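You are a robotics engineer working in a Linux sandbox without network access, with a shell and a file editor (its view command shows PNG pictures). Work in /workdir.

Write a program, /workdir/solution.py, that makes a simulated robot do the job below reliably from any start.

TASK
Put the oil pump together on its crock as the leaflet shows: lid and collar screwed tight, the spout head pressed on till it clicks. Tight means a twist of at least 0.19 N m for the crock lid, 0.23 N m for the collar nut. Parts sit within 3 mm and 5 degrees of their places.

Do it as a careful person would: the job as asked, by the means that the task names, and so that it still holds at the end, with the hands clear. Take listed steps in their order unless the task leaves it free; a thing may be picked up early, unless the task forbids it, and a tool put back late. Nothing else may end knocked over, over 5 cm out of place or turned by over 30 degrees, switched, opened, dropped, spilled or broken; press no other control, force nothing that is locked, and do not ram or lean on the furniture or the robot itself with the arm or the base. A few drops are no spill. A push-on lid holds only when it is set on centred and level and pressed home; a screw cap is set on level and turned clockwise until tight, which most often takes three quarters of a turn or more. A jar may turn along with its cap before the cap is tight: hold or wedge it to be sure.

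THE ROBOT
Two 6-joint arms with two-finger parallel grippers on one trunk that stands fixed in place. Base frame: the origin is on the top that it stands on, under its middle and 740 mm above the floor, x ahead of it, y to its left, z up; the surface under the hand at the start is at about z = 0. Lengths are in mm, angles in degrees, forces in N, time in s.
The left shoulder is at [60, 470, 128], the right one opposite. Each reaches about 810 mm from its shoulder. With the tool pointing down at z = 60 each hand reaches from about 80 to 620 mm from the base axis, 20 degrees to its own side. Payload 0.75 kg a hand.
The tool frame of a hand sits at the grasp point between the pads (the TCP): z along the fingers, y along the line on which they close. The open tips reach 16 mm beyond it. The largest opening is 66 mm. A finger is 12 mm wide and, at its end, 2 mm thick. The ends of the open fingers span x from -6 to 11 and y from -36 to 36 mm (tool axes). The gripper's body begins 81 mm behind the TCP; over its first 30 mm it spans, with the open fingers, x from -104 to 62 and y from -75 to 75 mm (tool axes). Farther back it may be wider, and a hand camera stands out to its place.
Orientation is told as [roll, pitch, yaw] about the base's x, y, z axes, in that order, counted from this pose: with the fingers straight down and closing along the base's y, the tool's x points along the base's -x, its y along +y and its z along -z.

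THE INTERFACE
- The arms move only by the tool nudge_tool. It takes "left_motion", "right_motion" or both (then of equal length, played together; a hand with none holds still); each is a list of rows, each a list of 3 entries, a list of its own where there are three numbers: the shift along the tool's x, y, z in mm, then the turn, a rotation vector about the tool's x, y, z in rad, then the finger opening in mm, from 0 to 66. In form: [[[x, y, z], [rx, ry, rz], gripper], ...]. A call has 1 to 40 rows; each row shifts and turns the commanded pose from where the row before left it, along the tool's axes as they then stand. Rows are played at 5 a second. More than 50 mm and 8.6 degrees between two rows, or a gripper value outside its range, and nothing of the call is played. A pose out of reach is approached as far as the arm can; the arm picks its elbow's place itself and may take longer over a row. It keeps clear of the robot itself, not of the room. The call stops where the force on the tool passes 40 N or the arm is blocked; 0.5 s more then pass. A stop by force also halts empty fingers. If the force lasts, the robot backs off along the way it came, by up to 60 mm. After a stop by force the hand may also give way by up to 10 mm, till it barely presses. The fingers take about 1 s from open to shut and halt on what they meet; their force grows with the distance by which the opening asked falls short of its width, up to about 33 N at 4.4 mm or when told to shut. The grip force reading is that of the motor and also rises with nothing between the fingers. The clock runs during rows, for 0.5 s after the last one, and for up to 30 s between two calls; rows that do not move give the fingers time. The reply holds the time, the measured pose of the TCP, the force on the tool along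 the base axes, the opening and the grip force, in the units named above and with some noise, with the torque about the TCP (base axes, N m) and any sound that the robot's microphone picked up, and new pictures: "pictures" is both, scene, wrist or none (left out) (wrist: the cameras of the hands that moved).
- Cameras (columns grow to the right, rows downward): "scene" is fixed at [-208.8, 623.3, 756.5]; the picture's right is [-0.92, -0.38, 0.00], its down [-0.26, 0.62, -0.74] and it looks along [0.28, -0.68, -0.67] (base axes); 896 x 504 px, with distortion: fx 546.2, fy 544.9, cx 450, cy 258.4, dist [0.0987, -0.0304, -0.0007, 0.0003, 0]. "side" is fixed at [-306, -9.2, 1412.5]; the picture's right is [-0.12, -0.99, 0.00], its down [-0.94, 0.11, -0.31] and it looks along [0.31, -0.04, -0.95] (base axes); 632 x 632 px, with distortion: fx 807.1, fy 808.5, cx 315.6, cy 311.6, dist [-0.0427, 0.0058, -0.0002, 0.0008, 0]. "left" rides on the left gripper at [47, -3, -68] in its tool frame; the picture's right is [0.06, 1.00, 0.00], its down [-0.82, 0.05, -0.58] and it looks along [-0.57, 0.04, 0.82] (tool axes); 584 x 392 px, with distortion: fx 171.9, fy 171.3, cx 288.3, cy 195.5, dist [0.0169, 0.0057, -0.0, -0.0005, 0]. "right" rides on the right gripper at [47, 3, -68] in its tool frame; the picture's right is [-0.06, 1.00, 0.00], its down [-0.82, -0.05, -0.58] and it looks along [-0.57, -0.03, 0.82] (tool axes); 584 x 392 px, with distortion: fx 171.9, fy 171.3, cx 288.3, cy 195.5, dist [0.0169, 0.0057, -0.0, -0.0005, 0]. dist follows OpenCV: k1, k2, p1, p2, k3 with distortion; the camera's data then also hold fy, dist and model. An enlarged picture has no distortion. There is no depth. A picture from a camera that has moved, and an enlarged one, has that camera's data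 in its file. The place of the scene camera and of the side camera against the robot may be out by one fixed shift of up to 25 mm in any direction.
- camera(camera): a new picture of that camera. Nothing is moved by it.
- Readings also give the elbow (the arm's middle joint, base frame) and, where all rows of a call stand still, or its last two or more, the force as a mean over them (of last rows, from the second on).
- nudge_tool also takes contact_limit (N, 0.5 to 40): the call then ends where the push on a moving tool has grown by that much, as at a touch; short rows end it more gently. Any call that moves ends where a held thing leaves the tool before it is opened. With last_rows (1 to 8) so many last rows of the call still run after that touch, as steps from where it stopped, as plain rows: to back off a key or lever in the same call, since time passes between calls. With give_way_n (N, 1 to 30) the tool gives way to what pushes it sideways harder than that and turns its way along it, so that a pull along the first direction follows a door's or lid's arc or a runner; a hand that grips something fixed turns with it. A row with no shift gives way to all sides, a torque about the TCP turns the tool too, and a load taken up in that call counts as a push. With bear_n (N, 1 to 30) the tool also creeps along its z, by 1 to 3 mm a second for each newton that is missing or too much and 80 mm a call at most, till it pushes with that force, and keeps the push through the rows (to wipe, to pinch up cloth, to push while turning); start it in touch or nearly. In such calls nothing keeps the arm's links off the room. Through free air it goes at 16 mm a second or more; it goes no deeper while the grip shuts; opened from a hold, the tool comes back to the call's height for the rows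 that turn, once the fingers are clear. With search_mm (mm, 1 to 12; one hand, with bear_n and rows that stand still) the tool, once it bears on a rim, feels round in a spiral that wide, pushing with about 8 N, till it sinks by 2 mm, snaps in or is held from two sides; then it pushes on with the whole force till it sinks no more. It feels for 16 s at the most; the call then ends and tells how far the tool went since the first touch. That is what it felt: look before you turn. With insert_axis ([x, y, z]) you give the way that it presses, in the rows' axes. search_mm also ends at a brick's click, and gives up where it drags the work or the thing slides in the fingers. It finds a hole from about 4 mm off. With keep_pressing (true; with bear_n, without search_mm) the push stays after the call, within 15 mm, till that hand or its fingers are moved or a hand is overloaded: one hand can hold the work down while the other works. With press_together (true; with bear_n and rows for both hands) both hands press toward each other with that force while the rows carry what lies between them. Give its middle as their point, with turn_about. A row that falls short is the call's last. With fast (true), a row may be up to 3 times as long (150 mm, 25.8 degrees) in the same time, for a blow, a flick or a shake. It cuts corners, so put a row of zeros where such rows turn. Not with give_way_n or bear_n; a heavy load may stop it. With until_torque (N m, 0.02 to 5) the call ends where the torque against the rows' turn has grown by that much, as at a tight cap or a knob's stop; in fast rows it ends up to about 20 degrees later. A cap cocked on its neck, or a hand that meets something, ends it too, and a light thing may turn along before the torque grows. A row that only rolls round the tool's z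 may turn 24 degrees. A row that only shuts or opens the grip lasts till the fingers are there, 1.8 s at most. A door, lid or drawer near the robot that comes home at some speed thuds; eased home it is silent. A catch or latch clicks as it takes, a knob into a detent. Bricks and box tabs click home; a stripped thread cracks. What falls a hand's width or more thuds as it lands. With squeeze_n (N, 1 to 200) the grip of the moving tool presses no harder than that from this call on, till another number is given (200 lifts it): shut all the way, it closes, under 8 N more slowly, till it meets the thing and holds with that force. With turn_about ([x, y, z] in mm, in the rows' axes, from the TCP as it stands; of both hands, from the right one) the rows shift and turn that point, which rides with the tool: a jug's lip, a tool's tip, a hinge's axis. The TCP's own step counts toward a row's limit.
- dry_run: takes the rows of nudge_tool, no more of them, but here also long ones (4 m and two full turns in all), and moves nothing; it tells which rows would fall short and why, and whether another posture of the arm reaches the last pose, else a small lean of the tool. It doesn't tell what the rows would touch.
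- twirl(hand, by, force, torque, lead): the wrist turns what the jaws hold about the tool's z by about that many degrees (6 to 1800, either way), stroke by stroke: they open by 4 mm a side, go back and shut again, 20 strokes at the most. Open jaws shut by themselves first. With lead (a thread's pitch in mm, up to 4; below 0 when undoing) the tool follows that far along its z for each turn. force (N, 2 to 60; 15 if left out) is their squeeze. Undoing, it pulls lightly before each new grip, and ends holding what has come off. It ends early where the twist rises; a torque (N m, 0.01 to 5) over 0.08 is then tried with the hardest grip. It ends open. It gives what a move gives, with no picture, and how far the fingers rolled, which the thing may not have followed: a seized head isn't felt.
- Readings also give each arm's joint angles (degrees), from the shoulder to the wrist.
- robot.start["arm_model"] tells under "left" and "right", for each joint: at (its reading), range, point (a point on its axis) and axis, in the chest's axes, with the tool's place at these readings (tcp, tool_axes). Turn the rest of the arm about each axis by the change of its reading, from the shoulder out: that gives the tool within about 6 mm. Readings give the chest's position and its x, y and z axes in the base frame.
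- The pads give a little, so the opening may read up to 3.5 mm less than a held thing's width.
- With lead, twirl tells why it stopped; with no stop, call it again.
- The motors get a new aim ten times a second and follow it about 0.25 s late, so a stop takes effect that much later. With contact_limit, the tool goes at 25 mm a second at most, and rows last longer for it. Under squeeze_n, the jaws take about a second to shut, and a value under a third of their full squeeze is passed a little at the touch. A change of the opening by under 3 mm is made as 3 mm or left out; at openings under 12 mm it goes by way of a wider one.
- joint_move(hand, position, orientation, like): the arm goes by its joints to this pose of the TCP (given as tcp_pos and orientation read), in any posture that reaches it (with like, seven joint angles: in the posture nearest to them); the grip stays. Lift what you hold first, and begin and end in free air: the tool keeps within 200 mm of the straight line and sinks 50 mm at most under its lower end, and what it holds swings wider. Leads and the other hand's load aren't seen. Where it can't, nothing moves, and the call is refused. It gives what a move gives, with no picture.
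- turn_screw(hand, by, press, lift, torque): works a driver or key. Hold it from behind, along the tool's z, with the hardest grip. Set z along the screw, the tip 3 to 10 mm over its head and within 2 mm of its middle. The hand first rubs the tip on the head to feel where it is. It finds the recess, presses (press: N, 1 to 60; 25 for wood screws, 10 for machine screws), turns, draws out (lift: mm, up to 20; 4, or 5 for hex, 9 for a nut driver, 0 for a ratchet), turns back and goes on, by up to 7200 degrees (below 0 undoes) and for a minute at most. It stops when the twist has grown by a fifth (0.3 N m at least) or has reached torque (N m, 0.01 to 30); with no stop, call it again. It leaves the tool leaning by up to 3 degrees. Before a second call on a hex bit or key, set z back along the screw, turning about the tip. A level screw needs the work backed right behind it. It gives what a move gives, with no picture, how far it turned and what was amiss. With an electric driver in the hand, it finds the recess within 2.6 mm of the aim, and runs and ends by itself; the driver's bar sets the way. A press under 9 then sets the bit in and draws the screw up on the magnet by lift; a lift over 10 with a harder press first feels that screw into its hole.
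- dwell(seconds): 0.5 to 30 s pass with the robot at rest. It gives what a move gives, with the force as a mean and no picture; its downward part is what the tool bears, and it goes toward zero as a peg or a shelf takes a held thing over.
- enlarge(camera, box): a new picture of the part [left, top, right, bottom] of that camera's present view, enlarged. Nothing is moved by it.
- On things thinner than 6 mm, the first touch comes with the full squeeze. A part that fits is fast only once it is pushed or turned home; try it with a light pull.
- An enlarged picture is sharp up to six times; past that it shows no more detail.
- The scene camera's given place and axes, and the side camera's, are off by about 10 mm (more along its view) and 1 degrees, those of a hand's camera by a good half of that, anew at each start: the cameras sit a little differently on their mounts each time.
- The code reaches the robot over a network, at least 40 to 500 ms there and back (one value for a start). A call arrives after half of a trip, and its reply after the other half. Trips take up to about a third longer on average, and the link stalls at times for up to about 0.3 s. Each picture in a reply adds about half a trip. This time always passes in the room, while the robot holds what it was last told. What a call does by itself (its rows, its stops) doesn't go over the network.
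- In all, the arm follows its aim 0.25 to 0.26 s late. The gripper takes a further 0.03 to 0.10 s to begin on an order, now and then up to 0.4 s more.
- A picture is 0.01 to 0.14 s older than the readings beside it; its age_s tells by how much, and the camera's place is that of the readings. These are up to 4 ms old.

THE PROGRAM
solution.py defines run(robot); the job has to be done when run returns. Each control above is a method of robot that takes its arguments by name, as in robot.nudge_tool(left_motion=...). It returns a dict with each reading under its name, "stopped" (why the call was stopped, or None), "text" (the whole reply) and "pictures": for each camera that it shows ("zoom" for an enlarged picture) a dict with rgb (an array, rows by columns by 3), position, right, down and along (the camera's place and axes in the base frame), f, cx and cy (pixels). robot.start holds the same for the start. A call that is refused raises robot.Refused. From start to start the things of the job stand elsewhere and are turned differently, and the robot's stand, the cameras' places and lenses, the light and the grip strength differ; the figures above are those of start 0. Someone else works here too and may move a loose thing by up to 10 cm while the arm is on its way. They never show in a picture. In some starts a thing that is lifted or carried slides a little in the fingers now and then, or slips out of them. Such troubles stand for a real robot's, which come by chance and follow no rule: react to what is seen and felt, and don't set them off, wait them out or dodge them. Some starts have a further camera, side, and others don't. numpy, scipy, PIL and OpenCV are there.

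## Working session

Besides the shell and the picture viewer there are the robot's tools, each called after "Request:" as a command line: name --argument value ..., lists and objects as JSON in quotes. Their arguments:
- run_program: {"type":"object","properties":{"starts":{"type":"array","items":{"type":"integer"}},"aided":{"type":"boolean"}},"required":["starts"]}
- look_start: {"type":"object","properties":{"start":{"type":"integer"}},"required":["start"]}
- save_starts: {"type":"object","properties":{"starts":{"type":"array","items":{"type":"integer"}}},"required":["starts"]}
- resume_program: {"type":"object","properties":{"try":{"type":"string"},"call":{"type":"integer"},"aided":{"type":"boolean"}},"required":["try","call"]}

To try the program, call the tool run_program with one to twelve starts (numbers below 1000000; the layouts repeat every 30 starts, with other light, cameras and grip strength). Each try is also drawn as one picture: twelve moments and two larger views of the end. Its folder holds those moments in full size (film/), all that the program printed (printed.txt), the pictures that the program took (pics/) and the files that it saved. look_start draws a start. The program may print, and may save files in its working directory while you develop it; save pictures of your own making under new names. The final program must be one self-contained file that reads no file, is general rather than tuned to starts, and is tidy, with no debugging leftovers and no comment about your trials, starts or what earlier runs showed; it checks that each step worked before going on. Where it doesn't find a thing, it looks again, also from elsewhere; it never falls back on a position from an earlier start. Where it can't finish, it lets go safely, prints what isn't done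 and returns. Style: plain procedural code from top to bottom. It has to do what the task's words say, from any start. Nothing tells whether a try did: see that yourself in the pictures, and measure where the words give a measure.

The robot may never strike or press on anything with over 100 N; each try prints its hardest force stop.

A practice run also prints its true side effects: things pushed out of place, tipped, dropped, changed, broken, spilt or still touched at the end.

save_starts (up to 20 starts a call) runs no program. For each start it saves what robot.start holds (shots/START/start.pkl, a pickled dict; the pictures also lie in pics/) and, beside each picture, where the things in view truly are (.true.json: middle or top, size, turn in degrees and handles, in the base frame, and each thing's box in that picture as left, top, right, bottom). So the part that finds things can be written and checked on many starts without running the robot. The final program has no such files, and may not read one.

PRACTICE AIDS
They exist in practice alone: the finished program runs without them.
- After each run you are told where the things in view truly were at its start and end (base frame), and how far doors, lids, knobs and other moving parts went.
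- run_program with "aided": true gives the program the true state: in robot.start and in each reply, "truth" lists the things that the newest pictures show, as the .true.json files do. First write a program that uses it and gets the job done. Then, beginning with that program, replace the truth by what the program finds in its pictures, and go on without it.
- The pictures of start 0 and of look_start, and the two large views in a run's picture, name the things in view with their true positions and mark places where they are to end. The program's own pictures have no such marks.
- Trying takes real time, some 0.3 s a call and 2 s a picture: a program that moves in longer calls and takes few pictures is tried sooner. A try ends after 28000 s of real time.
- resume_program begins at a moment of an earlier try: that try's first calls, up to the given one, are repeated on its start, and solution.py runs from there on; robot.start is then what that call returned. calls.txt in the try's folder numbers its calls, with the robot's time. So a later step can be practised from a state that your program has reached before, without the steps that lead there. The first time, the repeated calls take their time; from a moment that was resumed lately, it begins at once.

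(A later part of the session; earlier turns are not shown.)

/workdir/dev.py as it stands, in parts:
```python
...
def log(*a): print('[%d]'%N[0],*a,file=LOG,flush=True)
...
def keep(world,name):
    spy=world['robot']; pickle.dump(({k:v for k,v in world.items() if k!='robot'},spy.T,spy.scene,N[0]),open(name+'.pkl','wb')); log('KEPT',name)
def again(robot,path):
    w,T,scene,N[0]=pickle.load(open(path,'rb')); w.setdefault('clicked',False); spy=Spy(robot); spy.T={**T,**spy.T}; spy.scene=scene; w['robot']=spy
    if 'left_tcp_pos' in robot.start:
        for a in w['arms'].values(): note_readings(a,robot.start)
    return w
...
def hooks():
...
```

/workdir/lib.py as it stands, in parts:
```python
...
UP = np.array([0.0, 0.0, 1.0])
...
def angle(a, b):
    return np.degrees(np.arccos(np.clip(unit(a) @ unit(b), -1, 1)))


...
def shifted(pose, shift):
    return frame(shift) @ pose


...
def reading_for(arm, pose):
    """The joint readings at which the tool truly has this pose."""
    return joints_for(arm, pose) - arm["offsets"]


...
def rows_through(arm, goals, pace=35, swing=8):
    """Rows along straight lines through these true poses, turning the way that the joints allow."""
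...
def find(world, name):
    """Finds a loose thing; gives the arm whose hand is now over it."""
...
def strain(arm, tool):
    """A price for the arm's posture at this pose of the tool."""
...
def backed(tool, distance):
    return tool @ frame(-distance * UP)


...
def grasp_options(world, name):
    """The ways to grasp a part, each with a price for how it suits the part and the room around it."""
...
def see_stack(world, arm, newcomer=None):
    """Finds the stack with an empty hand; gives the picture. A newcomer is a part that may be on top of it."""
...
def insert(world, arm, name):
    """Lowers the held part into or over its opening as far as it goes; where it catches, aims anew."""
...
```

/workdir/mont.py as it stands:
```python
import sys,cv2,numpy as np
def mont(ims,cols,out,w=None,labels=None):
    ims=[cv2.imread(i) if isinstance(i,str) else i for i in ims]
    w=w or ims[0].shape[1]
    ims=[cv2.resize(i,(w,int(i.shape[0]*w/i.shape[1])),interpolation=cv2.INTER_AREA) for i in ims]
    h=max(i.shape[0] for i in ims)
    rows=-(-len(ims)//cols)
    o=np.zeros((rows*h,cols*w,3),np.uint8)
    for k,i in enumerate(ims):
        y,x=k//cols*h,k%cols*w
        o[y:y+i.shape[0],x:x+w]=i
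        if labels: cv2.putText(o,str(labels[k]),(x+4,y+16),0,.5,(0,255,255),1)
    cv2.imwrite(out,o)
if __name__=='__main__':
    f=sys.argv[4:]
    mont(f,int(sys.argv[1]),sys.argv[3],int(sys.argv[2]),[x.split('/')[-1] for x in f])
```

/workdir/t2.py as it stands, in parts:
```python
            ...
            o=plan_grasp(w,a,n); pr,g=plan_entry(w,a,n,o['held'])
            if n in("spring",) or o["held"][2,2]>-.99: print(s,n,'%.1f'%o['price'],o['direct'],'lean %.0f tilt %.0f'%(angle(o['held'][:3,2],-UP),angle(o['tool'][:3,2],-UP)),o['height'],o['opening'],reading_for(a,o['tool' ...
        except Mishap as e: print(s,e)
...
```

```bash
cd /workdir; for s in 6 15; do echo "#### $s"; grep -v "settle\|glide\|grip\|score.* 2[0-9] \|(fit)" runs/026_start$s/trace.txt | cut -c1-170 | head -60; done
```

```text
#### 6
[34]   calibration support 0.76
[34] KEPT w_lid_34
[34] ===== lid
[37]   fit crock [-0.   0.  -0.   0.1  1.4  0.9] 0.75 at [193.3 -21.2   0.4]
[39]   fit lid [-0.  -0.4 -0.1  0.2 -0.3 -0.6] 0.77 at [181.3 124.6   7.4]
[39]   score lid 1 1.04 [181.3 124.6   7.4] tilt 9
[40] plan lid price 10.3 direct True lean 0 tilt 9 28.5 66 [ 72.3  16.4 104.7  -3.6  68.8 129.4] 2.4s
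[42]   fit lid [ 0.4  0.5  0.1 -0.7  1.3  0.8] 0.81 at [180.4 126.    8.3]
[42]   score lid 1 1.03 [180.4 126.    8.3] tilt 9
[62]   fit lid [0.4 0.3 0.1 0.5 0.4 0.1] 0.71 at [255.7 -21.4 121.8]
[62]   fit crock [ 0.  -0.   0.  -0.4  1.1 -0.4] 0.72 at [192.9 -20.1  -0. ]
[73]   fit lid [ 0.  -0.   0.  -0.   0.1 -0.1] 0.74 at [193.6 -19.8 115.8]
[90]   fit crock [-0.   0.  -0.   0.5 -1.4  1.9] 0.66 at [193.4 -21.5   1.8]
[90]   fit lid [ 0.2 -0.   0.  -0.2  0.1  7. ] 0.66 at [193.5 -21.6 102.9]
[90]   fit lid [ 0.2  0.   0.  -0.2  0.1  3. ] 0.67 at [193.6 -21.6 102.8]
[90]   on_stack lid True [-0.2 -0.   0.   0.2 -0.1  7. ]
[90]   truth lid [187.0, -20.0, 125.0] yaw 48.0 tilt 0 [102.0, 148.0] {}
[108]   screw 156.0 did 155.1 twist 0.08 [192.3 -19.7 137.7] F [-2.8 12.   9.3]
[109]   screw 156.0 did 156.4 twist 0.10 [193.7 -21.3 135.1] F [ 0.1 -0.2 12.8]
[117]   screw 156.0 did 155.4 twist 0.03 [193.  -20.3 132.9] F [-2.2  7.4  4.3]
[118]   screw 156.0 did 156.3 twist 0.07 [193.7 -21.4 130.8] F [-2.4  7.3  3.7]
[132]    !! stopped in row 21 (left hand): the torque grew by the amount asked; the commanded pose is now the measured one stopped in row 21 (left hand): the torque grew 
[132]   screw 156.0 did 80.5 twist -0.17 [191.4 -21.4 132.6] F [-3.1 12.8 -0.7]
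[133]   screw 4.0 did 1.8 twist 0.22 [191.5 -21.2 132.4] F [ 0.9 -5.6 16.6]
[134]   screw 2.2 did 2.2 twist 0.22 [191.6 -21.2 131.9] F [ 0.9 -4.6 17.6]
[135]   screw 2.2 did 1.8 twist 0.32 [191.7 -21.1 131.9] F [ 0.  -2.7 19.1]
[136]   screw 1.5 did 1.4 twist 0.28 [191.7 -21.1 131.8] F [-1.2  2.8 19. ]
[137]   screw 1.5 did 1.2 twist 0.33 [191.7 -21.1 131.8] F [-1.3  0.6 20.9]
[138]   screw 1.5 did 1.7 twist 0.34 [191.7 -21.1 131.8] F [-1.7  2.7 18.9]
[139]   screw 1.5 did 1.2 twist 0.38 [191.7 -21.1 131.7] F [-0.4 -0.4 20.3]
[143]   fit crock [-0.  -0.  -0.   0.4 -1.3 -0.6] 0.68 at [193.8 -22.8   1.3]
[143]   fit lid [ 0.2 -0.2 -0.   0.1 -0.2  0.3] 0.69 at [193.7 -22.6  95.6]
[143]   fit lid [ 0.2 -0.2 -0.   0.1 -0.2 -7.7] 0.69 at [193.7 -22.6  95.6]
[143]   on_stack lid True [-0.2  0.2 -0.  -0.1  0.2  0.3]
[143]   truth lid [188.0, -21.0, 117.0] yaw 58.0 tilt 0 [94.0, 140.0] {}
[143]   truth lid [188.0, -21.0, 117.0] yaw 58.0 tilt 0 [94.0, 140.0] {}
[143]   truth crock [188.0, -21.0, 54.0] yaw -91.0 tilt 0 [0.0, 108.0] {}
[143] KEPT w_barrel_143
[143] ===== barrel
[146]   fit crock+lid [ 0.1 -0.  -0.   0.2 -2.8  0.5] 0.81 at [193.9 -25.4  96.1]
[148]   fit barrel [-0.1  0.3  0.2 -0.4  0.7 -1.4] 0.78 at [  40.4 -335.8   13.9]
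[148]   score barrel 1 0.99 [  40.4 -335.8   13.9] tilt 90
[148]   score barrel 1 0.75 [ -73.4 -347.    16.9] tilt 94
[178]   EXC Mishap('there is no room to grasp the barrel')
[178]   truth barrel [-23.0, -339.0, 15.0] yaw -84.0 tilt 90 [-10.0, 40.0] {}
[178]   truth crock [188.0, -21.0, 54.0] yaw -91.0 tilt 0 [0.0, 108.0] {}
[180] KEPT w_barrel_180
[180] ===== barrel
[182]   fit barrel [-0.   0.2 -0.  -0.1  0.  -0. ] 0.78 at [  40.3 -335.7   13.6]
[182]   score barrel 1 0.99 [  40.3 -335.7   13.6] tilt 90
[182]   score barrel 1 0.75 [ -73.5 -347.    17.5] tilt 95
[212]   EXC Mishap('there is no room to grasp the barrel')
[212]   truth barrel [-23.0, -339.0, 15.0] yaw -84.0 tilt 90 [-10.0, 40.0] {}
[212]   truth crock [188.0, -21.0, 54.0] yaw -91.0 tilt 0 [0.0, 108.0] {}
[214] KEPT w_barrel_214
[214] ===== barrel
[216]   fit barrel [-0.  -0.1  0.   0.1 -0.1 -0. ] 0.80 at [  40.4 -335.8   13.7]
[216]   score barrel 1 1.01 [  40.4 -335.8   13.7] tilt 90
[216]   score barrel 1 0.75 [ -73.3 -347.1   17.6] tilt 95
[246]   EXC Mishap('there is no room to grasp the barrel')
#### 15
[34]   calibration support 0.74
[34] KEPT w_lid_34
[34] ===== lid
[37]   fit crock [-0.   0.  -0.   0.   1.8  2.7] 0.71 at [186.3 -20.8   2.9]
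[39]   fit lid [-1.3  0.2 -0.  -0.1  0.4  0.6] 0.74 at [213.5 165.9   9.7]
[39]   score lid 1 0.95 [213.5 165.9   9.7] tilt 1
[40] plan lid price 8.4 direct True lean 0 tilt 1 28.5 66 [ 63.2   6.2 118.6  -0.5  54.    4.7] 2.5s
[42]   fit lid [ 0.3  0.1 -0.  -0.9 -0.4  0. ] 0.71 at [212.5 165.6   9.8]
[42]   score lid 1 0.91 [212.5 165.6   9.8] tilt 0
[63]   fit lid [-0.3 -0.   0.1  0.2  0.2 -0.3] 0.69 at [132.4 -52.7 127.2]
[63]   fit crock [-0.  -0.  -0.  -0.2  0.2 -0.1] 0.68 at [186.  -20.6   2.8]
[75]   fit lid [-0.   0.   0.  -0.  -0.   0.1] 0.71 at [184.9 -20.8 118.5]
[97]   fit crock [-0.  -0.  -0.   0.5  0.1  1.8] 0.32 at [186.5 -20.6   4.6]
[103]   score crock 3 0.39 [201.4 -29.   -0.1] tilt 0
[103]   score crock 3 0.40 [178.9 -34.2  -0.3] tilt 0
[105]   fit crock [ 0.  -0.   0.   9.3 10.1 19.5] 0.30 at [188.1 -24.1  19.2]
[107]   fit crock [ -0.   -0.   -0.   -7.8   2.7 -10.9] 0.22 at [193.6 -26.3 -10.9]
[145]   fit crock [-0.   0.   0.  14.5 -7.5 -5.1] 0.20 at [193.3 -65.2  -5.3]
[147]   fit crock [  0.   -0.   -0.   10.8 -18.5 -19.3] 0.28 at [ 332.7 -206.4  -19.1]
[149]   fit crock [  0.    0.    0.  -14.8 -15.4  -5.3] 0.18 at [ 72.8 365.2  -5.4]
[151]   fit crock [-0.  -0.   0.   4.5 56.9  0.7] 0.11 at [123.1 479.    0.8]
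[151]   EXC Mishap('the crock is nowhere to be seen')
[151]   truth lid [187.0, -20.0, 125.0] yaw -72.0 tilt 0 [102.0, 148.0] {}
[151]   truth crock [187.0, -20.0, 54.0] yaw -90.0 tilt 0 [0.0, 108.0] {}
[153] KEPT w_lid_153
[153] ===== lid
[155]   fit crock [-0.   0.  -0.   3.4 48.   0.4] 0.10 at [122.  470.2   0.4]
[161]   score crock 3 0.39 [200.5 -29.6  -0.1] tilt 0
[161]   score crock 3 0.40 [178.5 -33.2  -0.3] tilt 0
[163]   fit crock [-0.  -0.   0.  11.8  6.2 14.5] 0.29 at [190.3 -27.   14.3]
[165]   fit crock [ -0.   -0.    0.  -13.1   2.7  22.2] 0.28 at [187.4 -26.9  22.1]
[203]   fit crock [ -0.    0.   -0.   -1.4 -28.6 -17.8] 0.17 at [  86.5 -428.8  -17.8]
[205]   fit crock [  0.   -0.   -0.   10.8 -17.5 -21.5] 0.29 at [ 334.  -208.1  -21.6]
[207]   fit crock [  0.    0.    0.  -16.1 -16.   -3.2] 0.19 at [ 70.4 365.4  -3. ]
[209]   fit crock [-0.  -0.   0.   2.9 58.7  0.7] 0.08 at [122.2 481.8   0.7]
[209]   EXC Mishap('the crock is nowhere to be seen')
[209]   truth lid [187.0, -20.0, 125.0] yaw -72.0 tilt 0 [102.0, 148.0] {}
[209]   truth crock [187.0, -20.0, 54.0] yaw -90.0 tilt 0 [0.0, 108.0] {}
[211] KEPT w_lid_211
[211] ===== lid
[213]   fit crock [ 0.   0.   0.   3.3 47.9 -0.8] 0.13 at [122.6 471.1  -0.9]
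[219]   score crock 3 0.40 [201.7 -29.5  -0. ] tilt 0
[219]   score crock 3 0.41 [178.2 -32.9  -0.2] tilt 0
[221]   fit crock [-0.  -0.  -0.  12.1  5.8 14.8] 0.30 at [190.3 -27.1  14.5]
[223]   fit crock [  0.    0.    0.   -7.4   3.2 -11.7] 0.21 at [194.3 -26.3 -11.7]
[261]   fit crock [ 0.   0.   0.   9.4 -7.4 -3.5] 0.21 at [185.4 -62.8  -3.5]
[263]   fit crock [ -0.    0.   -0.   22.3 -21.6 -20.5] 0.31 at [ 345.6 -196.8  -20.6]
[265]   fit crock [  0.   -0.   -0.  -16.3 -17.   -2.7] 0.20 at [ 71.2 364.4  -2.6]
[267]   fit crock [-0.   0.   0.   3.4 44.3  0.3] 0.11 at [121.6 464.1   0.2]
[267]   EXC Mishap('the crock is nowhere to be seen')
[267]   truth lid [187.0, -20.0, 125.0] yaw -72.0 tilt 0 [102.0, 148.0] {}
[267]   truth crock [187.0, -20.0, 54.0] yaw -90.0 tilt 0 [0.0, 108.0] {}
[269] KEPT w_lid_269
[269] ===== lid
[271]   fit crock [ 0.   0.  -0.   3.9 47.9  0.1] 0.14 at [122.2 467.8  -0. ]
[277]   score crock 3 0.40 [201.8 -29.7  -0. ] tilt 0
[277]   score crock 3 0.43 [193.  -42.7  -0. ] tilt 0
[279]   fit crock [  0.   -0.   -0.   12.4 -15.6  -7.2] 0.20 at [205.4 -58.2  -7.3]
[281]   fit crock [  0.    0.   -0.   -6.5   4.5 -15.6] 0.22 at [195.3 -25.3 -15.6]
[319]   fit crock [ -0.   -0.    0.    1.3 -28.5 -14.6] 0.21 at [  86.6 -427.4  -14.6]
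```

```bash
cd /workdir && for s in 3; do echo "#### $s"; grep -v "settle\|glide\|screw\|(fit)\|score crock" runs/026_start$s/trace.txt | cut -c1-150 | head -190; done
```

```text
#### 3
[34]   calibration support 0.71
[34] KEPT w_lid_34
[34] ===== lid
[37]   fit crock [-0.  -0.  -0.   0.7  2.   2.9] 0.70 at [192.2 -21.4   2.8]
[39]   fit lid [-1.3  0.2 -0.   0.2  0.3  0.8] 0.71 at [230.9 184.2   9.9]
[39]   score lid 1 0.90 [230.9 184.2   9.9] tilt 0
[40] plan lid price 8.4 direct True lean 0 tilt 0 28.5 66 [ 59.6   5.5 120.3  -1.4  55.2   1.4] 2.5s
[42]   fit lid [-2.7 -0.8 -0.1 -0.4  0.9 -1.3] 0.55 at [230.9 184.    8.6]
[42]   score lid 1 0.74 [230.9 184.    8.6] tilt 3
[54]   grip 0 -> 51.8 32.7
[61]   fit lid [ 0.7  3.4  0.  -2.1  0.1  2.2] 0.47 at [138.5 -52.8 125.4]
[61]   fit lid [ 1.  -3.8 -0.4 -3.7  0.5  3.3] 0.51 at [138.8 -52.7 124.5]
[61]   fit crock [-0.  -0.  -0.  -0.1  0.5 -0.3] 0.67 at [192.1 -20.9   2.6]
[75]   fit lid [-0.8  1.   0.2 -0.7 -0.1 -1.9] 0.70 at [192.  -22.1 120.8]
[76]   fit lid [ 0.  0. -0.  0. -0.  0.] 0.70 at [192.  -22.  120.8]
[87]   grip 66 -> 65.9 0.1
[94]   fit crock [-0.  -0.   0.   0.1 -0.2  2.2] 0.35 at [192.3 -21.1   4.8]
[102]   fit crock [-0.   0.  -0.  10.2  4.6 20.6] 0.24 at [194.3 -28.5  20.4]
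[104]   fit crock [ -0.   -0.    0.  -12.5   2.1  19.7] 0.29 at [193.2 -28.6  19.6]
[142]   fit crock [  0.   -0.    0.   -9.9 -24.6   1.3] 0.15 at [ 104.3 -446.4    1.5]
[144]   fit crock [-0.  -0.   0.   2.9 -2.6 19.6] 0.33 at [194.1 -29.   19.6]
[146]   fit crock [ 0.   0.  -0.   3.9 58.3  0.5] 0.09 at [127.4 482.4   0.5]
[148]   fit crock [ 0.  -0.  -0.  -0.2 17.7 -0.4] 0.35 at [110.3 435.4  -0.5]
[148]   EXC Mishap('the crock is nowhere to be seen')
[148]   truth lid [187.0, -20.0, 125.0] yaw 104.0 tilt 0 [102.0, 148.0] {}
[148]   truth crock [187.0, -20.0, 54.0] yaw -90.0 tilt 0 [0.0, 108.0] {}
[149]   grip 66 -> 65.9 0.1
[150] KEPT w_lid_150
[150] ===== lid
[152]   fit crock [ 0.  -0.   0.   0.3 17.9 -1.6] 0.37 at [110.8 435.6  -1.7]
[160]   fit crock [-0.  -0.  -0.   6.5  2.8 -3.2] 0.27 at [190.  -30.1  -3.3]
[162]   fit crock [ -0.   -0.    0.  -11.3   1.1  19.6] 0.30 at [193.4 -28.8  19.6]
[200]   fit crock [  0.   -0.    0.  -10.6 -22.3   1. ] 0.19 at [ 104.5 -445.7    0.8]
[202]   fit crock [ 0.   0.   0.   2.2 -2.5 20. ] 0.26 at [193.8 -27.9  20.4]
[204]   fit crock [ 0.   0.  -0.  -1.1 -0.2 -3.5] 0.08 at [123.  421.7  -3.6]
[206]   fit crock [-0.  -0.   0.   1.7 -1.4  3.8] 0.28 at [192.3 -21.3   3.9]
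[206]   EXC Mishap('the crock is nowhere to be seen')
[206]   truth lid [187.0, -20.0, 125.0] yaw 104.0 tilt 0 [102.0, 148.0] {}
[206]   truth crock [187.0, -20.0, 54.0] yaw -90.0 tilt 0 [0.0, 108.0] {}
[207]   grip 66 -> 65.9 0.0
[208] KEPT w_lid_208
[208] ===== lid
[210]   fit crock [-0.  -0.   0.   1.4 -1.3  3.2] 0.60 at [192.  -21.2   3.3]
[210]   fit lid [ 2.5  0.7 -0.   0.2  0.   7. ] 0.45 at [191.8 -21.2 104.4]
[210]   fit lid [ 0.4  0.  -0.1  0.1  0.1 -0.3] 0.64 at [191.9 -21.3 105. ]
[210]   fit lid [ 0.4  0.  -0.1  0.1  0.1 -4.3] 0.64 at [191.9 -21.3 105. ]
[210]   on_stack lid True [-0.4 -0.  -0.  -0.1 -0.1  7.7]
[210]   truth lid [187.0, -20.0, 125.0] yaw 104.0 tilt 0 [102.0, 148.0] {}
[226]   grip 0 -> 51.6 33.0
[229]   grip 66 -> 65.9 0.0
[237]   grip 0 -> 52.4 32.6
[240]   grip 66 -> 65.9 0.1
[250]   grip 0 -> 52.9 32.5
[251]    !! stopped in row 21 (left hand): the torque grew by the amount asked; the commanded pose is now the measured one stopped in row 21 (left han
[255]   grip 66 -> 65.9 0.1
[258]   fit crock [-0.  -0.  -0.   0.2 -0.5 -0.5] 0.63 at [192.3 -21.7   2.9]
[258]   fit lid [ 0.3  0.  -0.   0.2 -0.1  0.5] 0.64 at [192.1 -21.6  97.4]
[258]   fit lid [ 0.3  0.  -0.   0.2 -0.1 -3.5] 0.64 at [192.1 -21.6  97.4]
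[258]   on_stack lid True [-0.3 -0.  -0.  -0.2  0.1  0.5]
[258]   truth lid [187.0, -20.0, 117.0] yaw 118.0 tilt 0 [94.0, 140.0] {}
[258]   truth lid [187.0, -20.0, 117.0] yaw 118.0 tilt 0 [94.0, 140.0] {}
[258]   truth crock [187.0, -20.0, 54.0] yaw -90.0 tilt 0 [0.0, 108.0] {}
[258] KEPT w_barrel_258
[258] ===== barrel
[261]   fit crock+lid [ 0.  -0.   0.   0.1 -3.  -0.7] 0.69 at [192.2 -24.6  96.7]
[263]   fit barrel [ 0.  -0.  -0.   0.1  2.9  0.8] 0.58 at [  50.6 -224.4    8.8]
[263]   score barrel 1 0.83 [  50.6 -224.4    8.8] tilt 0
[264] plan barrel price 5.1 direct True lean 0 tilt 0 116 64 [ 92.4 -17.6 128.    2.4  68.    2.2] 2.9s
[266]   fit barrel [ 0.  -0.  -0.  -0.1 -0.2  0.8] 0.59 at [  50.6 -224.7    8.8]
[266]   score barrel 1 0.85 [  50.6 -224.7    8.8] tilt 0
[278]   grip 0 -> 36.5 20.1
[286]   fit barrel [ 0.4  0.6  0.2 -1.2  0.2  0.8] 0.57 at [161.4 -14.  154.7]
[286]   fit barrel [ 0.4 10.6  0.3 -1.2  0.3  0.8] 0.57 at [161.4 -14.  154.7]
[286]   fit crock+lid [ 0.   0.  -0.  -0.8 -1.4 -0.2] 0.66 at [191.4 -26.   96.6]
[286]   fit lid [-0.  -0.   0.  -0.1  0.  -0.2] 0.61 at [191.5 -26.   96.4]
[294]   fit barrel [ 0.1 -0.   0.   0.   0.1 -0.1] 0.56 at [191.4 -26.5 150. ]
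[294]   fit barrel [ 0.1 10.   0.1 -0.   0.1 -0.1] 0.57 at [191.4 -26.5 150. ]
[294]   fit lid [-0.  -0.   0.   0.5 -0.   0.3] 0.64 at [191.  -26.   96.6]
[324]   grip 64 -> 63.5 0.1
[331]   fit crock+lid [-0.   0.  -0.   1.2  1.2  0.4] 0.70 at [192.2 -24.8  97.1]
[331]   fit barrel [0.1 0.1 0.  0.7 0.6 1.6] 0.54 at [192.1 -25.5  32.1]
[331]   on_stack barrel True [-0.1 -0.1  0.  -0.7 -0.6  1.6]
[331]   truth barrel [187.0, -20.0, 88.0] yaw 143.0 tilt 0 [28.0, 148.0] {}
[331]   truth barrel [187.0, -20.0, 88.0] yaw 143.0 tilt 0 [28.0, 148.0] {}
[331]   truth crock [187.0, -20.0, 54.0] yaw -90.0 tilt 0 [0.0, 108.0] {}
[331] KEPT w_ball_331
[331] ===== ball
[333]   fit ball [-0.  -0.  -0.  -0.   2.5  0. ] 0.43 at [ 119.3 -207.6    8. ]
[333]   score ball 1 0.82 [ 119.3 -207.6    8. ] tilt 0
[334] plan ball price 6.9 direct True lean 0 tilt 0 9 42 [ 77.6  -1.8 134.8   2.4  45.5  -2.6] 2.9s
[336]   fit ball [-0.  -0.  -0.  -0.4  0.9 -0. ] 0.28 at [ 118.9 -206.7    8. ]
[336]   score ball 1 0.67 [ 118.9 -206.7    8. ] tilt 0
[348]   grip 0 -> 20.8 10.4
[349]   grip 42 -> 41.3 0.1
[349]   EXC Mishap('the fingers did not close on the ball')
[349]   truth ball [112.0, -203.0, 17.0] yaw -89.0 tilt 5 [7.0, 27.0] {}
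[349]   truth crock [187.0, -20.0, 54.0] yaw -90.0 tilt 0 [0.0, 108.0] {}
[350]   grip 57.3 -> 57.0 0.1
[351] KEPT w_ball_351
[351] ===== ball
[353]   fit ball [ -0.   -0.    0.  -12.9   2.4   0. ] 0.41 at [ 106.  -204.3    8. ]
[353]   score ball 1 0.79 [ 106.  -204.3    8. ] tilt 0
[354] plan ball price 7.1 direct True lean 0 tilt 0 9 42 [ 81.   -1.9 134.8   2.4  45.5 -49.3] 2.9s
[356]   fit ball [-0.  -0.   0.  -2.4  0.2 -0. ] 0.34 at [ 103.6 -204.2    8. ]
[356]   score ball 1 0.72 [ 103.6 -204.2    8. ] tilt 0
[368]   grip 0 -> 20.2 9.7
[376]   fit ball [-0.   0.   0.   3.1  0.1  2.2] 0.15 at [197.7  -8.2 165.7]
[376]   fit crock+lid+barrel [-0.  -0.  -0.   0.   0.1  0.1] 0.76 at [192.1 -25.4  32.1]
[376]   fit barrel [-0.   0.   0.  -0.1 -0.3 -0.5] 0.63 at [192.2 -25.1  31.7]
[382]   fit ball [-0.   0.   0.   1.3  0.   0.7] 0.07 at [190.6 -25.8 159.6]
[382]   fit barrel [-0.  -0.  -0.   0.1 -0.1  0.1] 0.72 at [192.1 -25.1  31.7]
[391]   grip 42 -> 41.9 0.0
[398]   fit crock+lid+barrel [ 0.   0.   0.  -0.   0.1  0.2] 0.69 at [192.1 -25.   31.9]
[401]   fit barrel [-0.   0.   0.  -0.5  1.3 -0.9] 0.80 at [192.6 -26.3  31. ]
[401]   bore 0.61
[401]   on_stack ball True [0. 0. 0. 0. 0. 0.]
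[401]   truth ball [187.0, -20.0, 40.0] yaw -141.0 tilt 17 [29.0, 51.0] {}
[401]   truth ball [187.0, -20.0, 40.0] yaw -141.0 tilt 17 [29.0, 51.0] {}
[401]   truth crock [187.0, -20.0, 54.0] yaw -90.0 tilt 0 [0.0, 108.0] {}
[401] KEPT w_spring_401
[401] ===== spring
[403]   fit spring [-0.  -0.  -0.   4.5  2.5 -0. ] 0.22 at [ 273.7 -183.1    8. ]
[403]   score spring 1 0.18 [ 273.7 -183.1    8. ] tilt 0
[409]   score spring 3 0.79 [ 252.3 -184.6    8. ] tilt 0
[409]   score spring 3 0.34 [328.2 -94.3  -0. ] tilt 0
[409]   score spring 3 0.41 [ 257.  -198.1   17. ] tilt 87
[409]   score spring 3 0.53 [ 114.3 -294.3   22.6] tilt 99
[411]   fit spring [ 0.  -0.   0.   0.9 -0.  -0.1] 0.71 at [ 253.2 -184.7    7.9]
[411]   score spring 1 0.94 [ 253.2 -184.7    7.9] tilt 0
[412] plan spring price 4.4 direct True lean 0 tilt 0 44 47 [ 56.2   6.4 116.1   2.4  55.9  -4. ] 3.1s
[414]   fit spring [ 0.  -0.   0.  -0.7  1.3 -0.1] 0.72 at [ 252.6 -183.4    7.9]
[414]   score spring 1 1.05 [ 252.6 -183.4    7.9] tilt 0
[426]   grip 0 -> 22.1 19.3
[435]   fit spring [ 0.7 -0.3 -0.1 -1.3 -0.1  2. ] 0.76 at [200.8  -2.1 165.3]
[435]   fit crock+lid+barrel [-0.   0.  -0.   0.2 -0.2 -0.1] 0.75 at [192.3 -25.2  31.8]
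[435]   fit barrel [-0.   0.  -0.   0.   0.   0.4] 0.62 at [192.3 -25.2  32.2]
[443]   fit spring [ 1.9  1.   0.4 -1.4  1.3  1.4] 0.72 at [192.5 -25.3 157.7]
[443]   fit barrel [-0.  -0.  -0.   0.2 -0.2  0. ] 0.70 at [192.1 -25.1  32.2]
[447]   fit spring [-0.4 -0.5  0.   0.7 -0.3 -0.5] 0.73 at [191.2 -25.4 160.1]
[447]   fit barrel [-0.  -0.  -0.  -0.1  0.2 -0.2] 0.70 at [192.1 -25.2  32.1]
[466]   grip 47 -> 47.2 0.0
[473]   fit crock+lid+barrel [ 0.   0.   0.  -0.5  0.  -0.3] 0.63 at [191.7 -25.2  31.7]
[476]   fit barrel [-0.   0.   0.  -0.2  2.2 -0.8] 0.80 at [191.9 -27.4  31. ]
[476]   bore 0.33
[476]   on_stack spring True [0. 0. 0. 0. 0. 0.]
[476]   truth spring [186.0, -20.0, 78.0] yaw 54.0 tilt 0 [52.0, 104.0] {}
[476]   truth spring [186.0, -20.0, 78.0] yaw 54.0 tilt 0 [52.0, 104.0] {}
[476]   truth crock [187.0, -20.0, 54.0] yaw -90.0 tilt 0 [0.0, 108.0] {}
[476] KEPT w_rod_476
[476] ===== rod
[478]   fit rod [-0.  -0.   0.  -9.3  2.2  0. ] 0.27 at [ 109.2 -292.8    8. ]
[478]   score rod 1 0.40 [ 109.2 -292.8    8. ] tilt 0
[484]   score rod 3 0.85 [ 104.4 -290.1    8.2] tilt 0
[484]   score rod 3 0.44 [  99.6 -378.4   -0. ] tilt 0
[484]   score rod 3 0.46 [ -48.4 -221.7   24.4] tilt 101
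[484]   score rod 3 0.40 [ -52.7 -274.1   14. ] tilt 91
[486]   fit rod [ 0.  -0.  -0.  -0.1  2.   0.1] 0.71 at [ 104.3 -288.1    8.1]
[486]   score rod 1 0.99 [ 104.3 -288.1    8.1] tilt 0
[487] plan rod price 4.6 direct True lean 0 tilt 0 82 36 [ 76.7 -27.1 142.1   2.4  63.5  -3.6] 4.1s
[489]   fit rod [ 0.  -0.  -0.  -0.4  0.2  0.1] 0.70 at [ 103.9 -287.9    8.1]
[489]   score rod 1 1.01 [ 103.9 -287.9    8.1] tilt 0
[500]   grip 0 -> 10.8 22.1
[507]   fit rod [ 0.4  0.1  0.1 -0.1  0.1 -1.2] 0.56 at [178.3  -2.6 169.3]
[507]   fit crock+lid+barrel [ 0.  -0.   0.  -0.1 -1.5  1.3] 0.65 at [191.6 -26.7  33. ]
[507]   fit barrel [ 0.   0.   0.   0.1  0.1 -0.2] 0.64 at [191.5 -26.9  32.8]
[518]   fit rod [-0.1 -0.2  0.   0.4  0.  -0.6] 0.47 at [190.4 -26.9 162.8]
[518]   fit barrel [ 0.  -0.   0.  -0.   0.2  0.2] 0.62 at [191.5 -27.   33. ]
[535]   grip 36 -> 35.9 0.1
[542]   fit crock+lid+barrel [ 0.   0.  -0.   0.1  1.7 -1.4] 0.67 at [191.7 -25.4  31.6]
[542]   fit rod [-2.1  0.8 -0.   1.3  0.9  5.9] 0.63 at [191.3 -25.6 112. ]
[542]   fit rod [-0.2  0.2 -0.   1.9  2.9 -0.1] 0.66 at [190.7 -27.6 110. ]
[542]   on_stack rod True [ 0.2 -0.2 -0.  -1.9 -2.9  3.9]
[542]   truth rod [186.0, -21.0, 152.0] yaw -48.0 tilt 0 [104.0, 199.0] {}
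[555]   grip 0 -> 10.8 23.3
[558]   bear 4 [192.3 -24.  198.3] [ 1.6  7.3 14.3] False
[559]   bear 6 [192.3 -24.  198.3] [-1.4 -4.1  5.3] False
[560]   grip 66 -> 65.9 0.1
[563]   fit crock+lid+barrel [ 0.   0.  -0.   0.  -0.1  0.2] 0.67 at [191.7 -25.5  31.8]
[563]   fit rod [-1.   0.5 -0.  -0.5 -0.8  3.6] 0.67 at [193.1 -24.1 109.9]
[563]   fit rod [-1.1  0.5 -0.  -0.4 -0.8 -0.1] 0.68 at [193.1 -24.1 110.1]
[563]   on_stack rod True [ 1.1 -0.5 -0.   0.4  0.8  3.9]
[563]   truth rod [188.0, -19.0, 152.0] yaw -50.0 tilt 0 [104.0, 199.0] {}
[563]   EXC Mishap('the rod does not sit right')
[563]   truth rod [188.0, -19.0, 152.0] yaw -50.0 tilt 0 [104.0, 199.0] {}
[563]   truth crock [187.0, -20.0, 54.0] yaw -90.0 tilt 0 [0.0, 108.0] {}
[563] KEPT w_rod_563
[563] ===== rod
[565]   fit crock+lid+barrel [-0.   0.  -0.  -0.2  0.  -0.2] 0.65 at [191.6 -25.5  31.6]
[565]   fit rod [-0.4  0.3 -0.   0.   0.5  4.3] 0.64 at [192.5 -25.3 110.4]
[565]   on_stack rod True [ 0.4 -0.3 -0.  -0.  -0.5  4.3]
```

```bash
cd /workdir && cat > pics.py <<'E'
import sys,cv2
from mont import mont
ims=[]; run=None
for a in sys.argv[2:]:
    if '_' in a: run=a; continue
    ims.append(cv2.resize(cv2.imread('runs/%s/s/%04d.jpg'%(run,int(a))),(584,392)))
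c=int(sys.argv[1]); mont(ims,c,'v/a.png',min(584,1760//c))
E
python pics.py 3 026_start15 97 026_start3 94 210 336 401 542 565 026_start6 148 026_start3 376; grep -v "(fit)" runs/026_start3/trace.txt | sed -n '/===== ball/,/\[376\]/p' | cut -c1-170;  sed -n '/===== ball/,$p' runs/026_start5/trace.txt | cut -c1-150 | head -30
```

```text
[331] ===== ball
[333]   fit ball [-0.  -0.  -0.  -0.   2.5  0. ] 0.43 at [ 119.3 -207.6    8. ]
[333]   score ball 1 0.82 [ 119.3 -207.6    8. ] tilt 0
[334] plan ball price 6.9 direct True lean 0 tilt 0 9 42 [ 77.6  -1.8 134.8   2.4  45.5  -2.6] 2.9s
[336]   fit ball [-0.  -0.  -0.  -0.4  0.9 -0. ] 0.28 at [ 118.9 -206.7    8. ]
[336]   score ball 1 0.67 [ 118.9 -206.7    8. ] tilt 0
[338]   settle 2 [ -0.5  -0.5 -19.5] -> [ 0.   0.   0.  -0.1 -0.  -2.2]
[344]   glide True 67->35 now 34.8 lag [-0.4 -0.3  0.6  0.1 -0.4 -0.1] lat 1.3 Fz [4, 5, 5, 5, 5, 5]
[347]   glide True 35->27 now 26.8 lag [ 0.2  0.6 -0.2] lat 1.0 Fz [5, 6, 6]
[347]   settle 0 [0.6 0.1 0.2] -> [-0.   0.1 -0.1  0.6  0.1  0.2]
[348]   grip 0 -> 20.8 10.4
[349]   grip 42 -> 41.3 0.1
[349]   EXC Mishap('the fingers did not close on the ball')
[349]   truth ball [112.0, -203.0, 17.0] yaw -89.0 tilt 5 [7.0, 27.0] {}
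[349]   truth crock [187.0, -20.0, 54.0] yaw -90.0 tilt 0 [0.0, 108.0] {}
[350]   grip 57.3 -> 57.0 0.1
[351] KEPT w_ball_351
[351] ===== ball
[353]   fit ball [ -0.   -0.    0.  -12.9   2.4   0. ] 0.41 at [ 106.  -204.3    8. ]
[353]   score ball 1 0.79 [ 106.  -204.3    8. ] tilt 0
[354] plan ball price 7.1 direct True lean 0 tilt 0 9 42 [ 81.   -1.9 134.8   2.4  45.5 -49.3] 2.9s
[356]   fit ball [-0.  -0.   0.  -2.4  0.2 -0. ] 0.34 at [ 103.6 -204.2    8. ]
[356]   score ball 1 0.72 [ 103.6 -204.2    8. ] tilt 0
[358]   settle 2 [ -0.2  -5.6 -24.2] -> [ 0.2 -0.1 -0.2  0.8 -0.7 -2.9]
[364]   glide True 67->35 now 36.1 lag [ 0.7  0.4  0.2 -0.6 -0.2  1.1] lat 0.6 Fz [4, 5, 5, 6, 5, 5]
[367]   glide True 35->27 now 27.0 lag [-1.1  0.2  0.1] lat 0.5 Fz [4, 4, 7]
[367]   settle 0 [-0.4 -0.2 -0.1] -> [-0.1 -0.1 -0.  -0.4 -0.2 -0.1]
[368]   grip 0 -> 20.2 9.7
[372]   glide True 27->51 now 50.3 lag [2.8 0.6 0.7 0.8] lat 2.6 Fz [-10, -10, -11, -12]
[375]   settle 2 [-5.6 -2.2 24. ] -> [-0.4 -0.3  0.1 -0.6  0.4  0.7]
[376]   fit ball [-0.   0.   0.   3.1  0.1  2.2] 0.15 at [197.7  -8.2 165.7]
[216] ===== ball
[218]   fit ball [-0.   0.  -0.   1.1  2.8 -0. ] 0.41 at [  18.5 -153.3   -0. ]
[218]   score ball 1 0.78 [  18.5 -153.3   -0. ] tilt 0
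[219] plan ball price 6.9 direct True lean 0 tilt 0 9 42 [ 98.2   7.2 124.8  -1.   48.    0.5] 2.6s
[221]   fit ball [-0.  -0.   0.  -0.   0.1 -0. ] 0.21 at [  18.5 -153.2   -0. ]
[221]   score ball 1 0.59 [  18.5 -153.2   -0. ] tilt 0
[221]   EXC Mishap('the ball is no longer where it was')
[221]   truth ball [15.0, -154.0, 9.0] yaw 102.0 tilt 0 [0.0, 18.0] {}
[221]   truth crock [137.0, -20.0, 54.0] yaw -91.0 tilt 0 [0.0, 108.0] {}
[222]   grip 57.9 -> 58.0 0.1
[223] KEPT w_ball_223
[223] ===== ball
[225]   fit ball [-0.  -0.  -0.  -0.3 -0.  -0. ] 0.41 at [  18.2 -153.4   -0. ]
[225]   score ball 1 0.78 [  18.2 -153.4   -0. ] tilt 0
[226] plan ball price 7.0 direct True lean 0 tilt 0 9 42 [ 98.5   7.1 124.9  -1.   48.  -29.2] 2.6s
[228]   fit ball [-0.   0.   0.   0.7  0.5 -0. ] 0.23 at [  19.  -152.9   -0. ]
[228]   score ball 1 0.60 [  19.  -152.9   -0. ] tilt 0
[228]   EXC Mishap('the ball is no longer where it was')
[228]   truth ball [15.0, -154.0, 9.0] yaw 102.0 tilt 0 [0.0, 18.0] {}
[228]   truth crock [137.0, -20.0, 54.0] yaw -91.0 tilt 0 [0.0, 108.0] {}
[229]   grip 57.9 -> 58.0 0.1
[230] KEPT w_ball_230
[230] ===== ball
[232]   fit ball [-0.   0.  -0.   0.3  0.2 -0. ] 0.38 at [  18.5 -153.2   -0. ]
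[232]   score ball 1 0.75 [  18.5 -153.2   -0. ] tilt 0
[233] plan ball price 8.6 direct True lean 0 tilt 0 9 42 [ 97.8   6.4 126.   -1.   47.7 140.1] 2.6s
[235]   fit ball [-0.   0.   0.  -0.5  1.8 -0. ] 0.22 at [  18.  -151.4   -0. ]
[235]   score ball 1 0.60 [  18.  -151.4   -0. ] tilt 0
[235]   EXC Mishap('the ball is no longer where it was')
[235]   truth ball [15.0, -154.0, 9.0] yaw 102.0 tilt 0 [0.0, 18.0] {}
```

View /workdir/v/a.png

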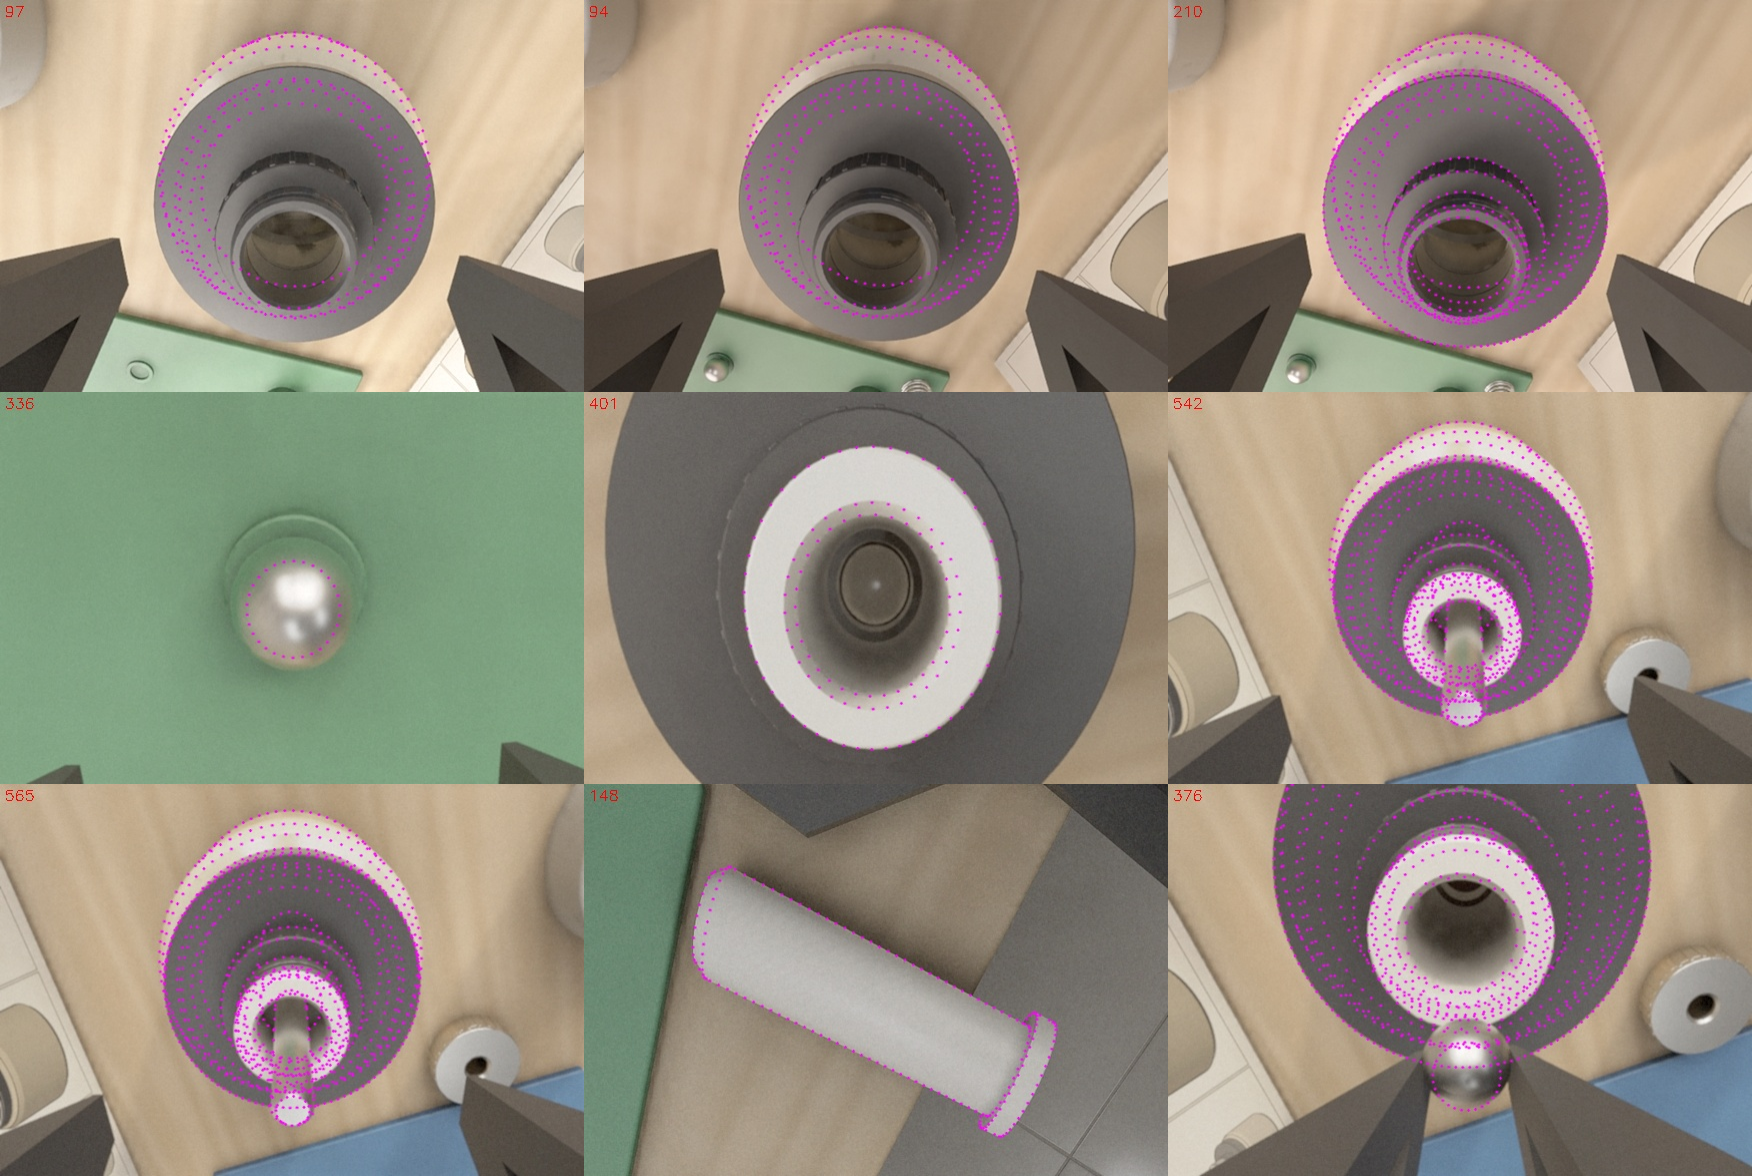

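```bash
cd /workdir && cat > solution.py <<'E'
import sys; sys.path.insert(0,'/workdir')
import dev, lib
from dev import *
def run(robot):
    hooks(); w=again(robot,'/workdir/runs/026_start6/w_barrel_143.pkl'); R=w['arms']['right']
    try:
        lib.see_stack(w,R); arm=lib.find(w,'barrel'); keep(w,'w_found')
        O=grasp_options(w,'barrel')
        for o in O: o['price']+=strain(arm,o['tool'])+strain(arm,backed(o['tool'],55))
        O=sorted([o for o in O if o['price']<200],key=lambda o:o['price'])
        log(len(O)); seen=set()
        for o in O:
            key=tuple(np.round(o['tool'][:3].ravel(),1))
            if key in seen: continue
            seen.add(key)
            if len(seen)>70: break
            tool=o['tool']
            rows = rows_through(dict(arm), [shifted(tool, (210 - tool[2, 3]) * UP), backed(tool, 55), tool], 150, 30)
            t=w['robot'].robot.dry_run(right_motion=rows)
            log('%.1f'%o['price'],o['height'],'lean %.0f tilt %.0f'%(angle(o['held'][:3,2],-UP),angle(tool[:3,2],-UP)),tool[:3,3],reading_for(arm,tool),len(rows),str(t if isinstance(t,str) else t['text'])[:330].replace('\n',' '))
    except Exception: log(traceback.format_exc()); print(traceback.format_exc()[-600:])
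E
```

```text
(no output)
```

Request:
resume_program --try "026_start6" --call 143 --aided true

```text
start 6: the program ran to its end; ended at 261 s after 20 calls; force stops 0; side effects: none; picture: runs/027_start6/film.png
truly, at the start (base frame, mm): pump barrel middle [-23.0, -339.0, 15.0], turned -84.0 degrees; valve ball middle [136.0, -155.0, 9.0], turned -104.0 degrees; pump spring middle [63.0, -150.0, 11.0], turned 7.0 degrees; piston rod middle [115.0, -307.0, 56.0], turned -84.0 degrees; crock lid middle [175.0, 123.0, 30.0], turned 108.0 degrees; collar nut middle [82.0, 238.0, 19.0], turned -81.0 degrees; spout head middle [228.0, 364.0, 17.0], turned 72.0 degrees; oil pump leaflet middle [436.0, -57.0, 133.0], turned -89.0 degrees; stoneware crock middle [187.0, -20.0, 54.0], turned -90.0 degrees; green drying board middle [160.0, -262.0, 15.0], turned -84.0 degrees; blue drying board middle [125.0, 227.0, 4.0], turned -86.0 degrees
truly, at the end (base frame, mm): pump barrel middle [-23.0, -339.0, 15.0], turned -84.0 degrees; valve ball middle [136.0, -155.0, 9.0], turned -104.0 degrees; pump spring middle [63.0, -150.0, 11.0], turned 7.0 degrees; piston rod middle [115.0, -307.0, 56.0], turned -84.0 degrees; crock lid middle [188.0, -21.0, 117.0], turned 58.0 degrees; collar nut middle [82.0, 238.0, 19.0], turned -81.0 degrees; spout head middle [228.0, 364.0, 17.0], turned 72.0 degrees; green drying board middle [160.0, -262.0, 15.0], turned -84.0 degrees; blue drying board middle [125.0, 227.0, 4.0], turned -86.0 degrees; stoneware crock middle [188.0, -21.0, 54.0], turned -91.0 degrees
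```

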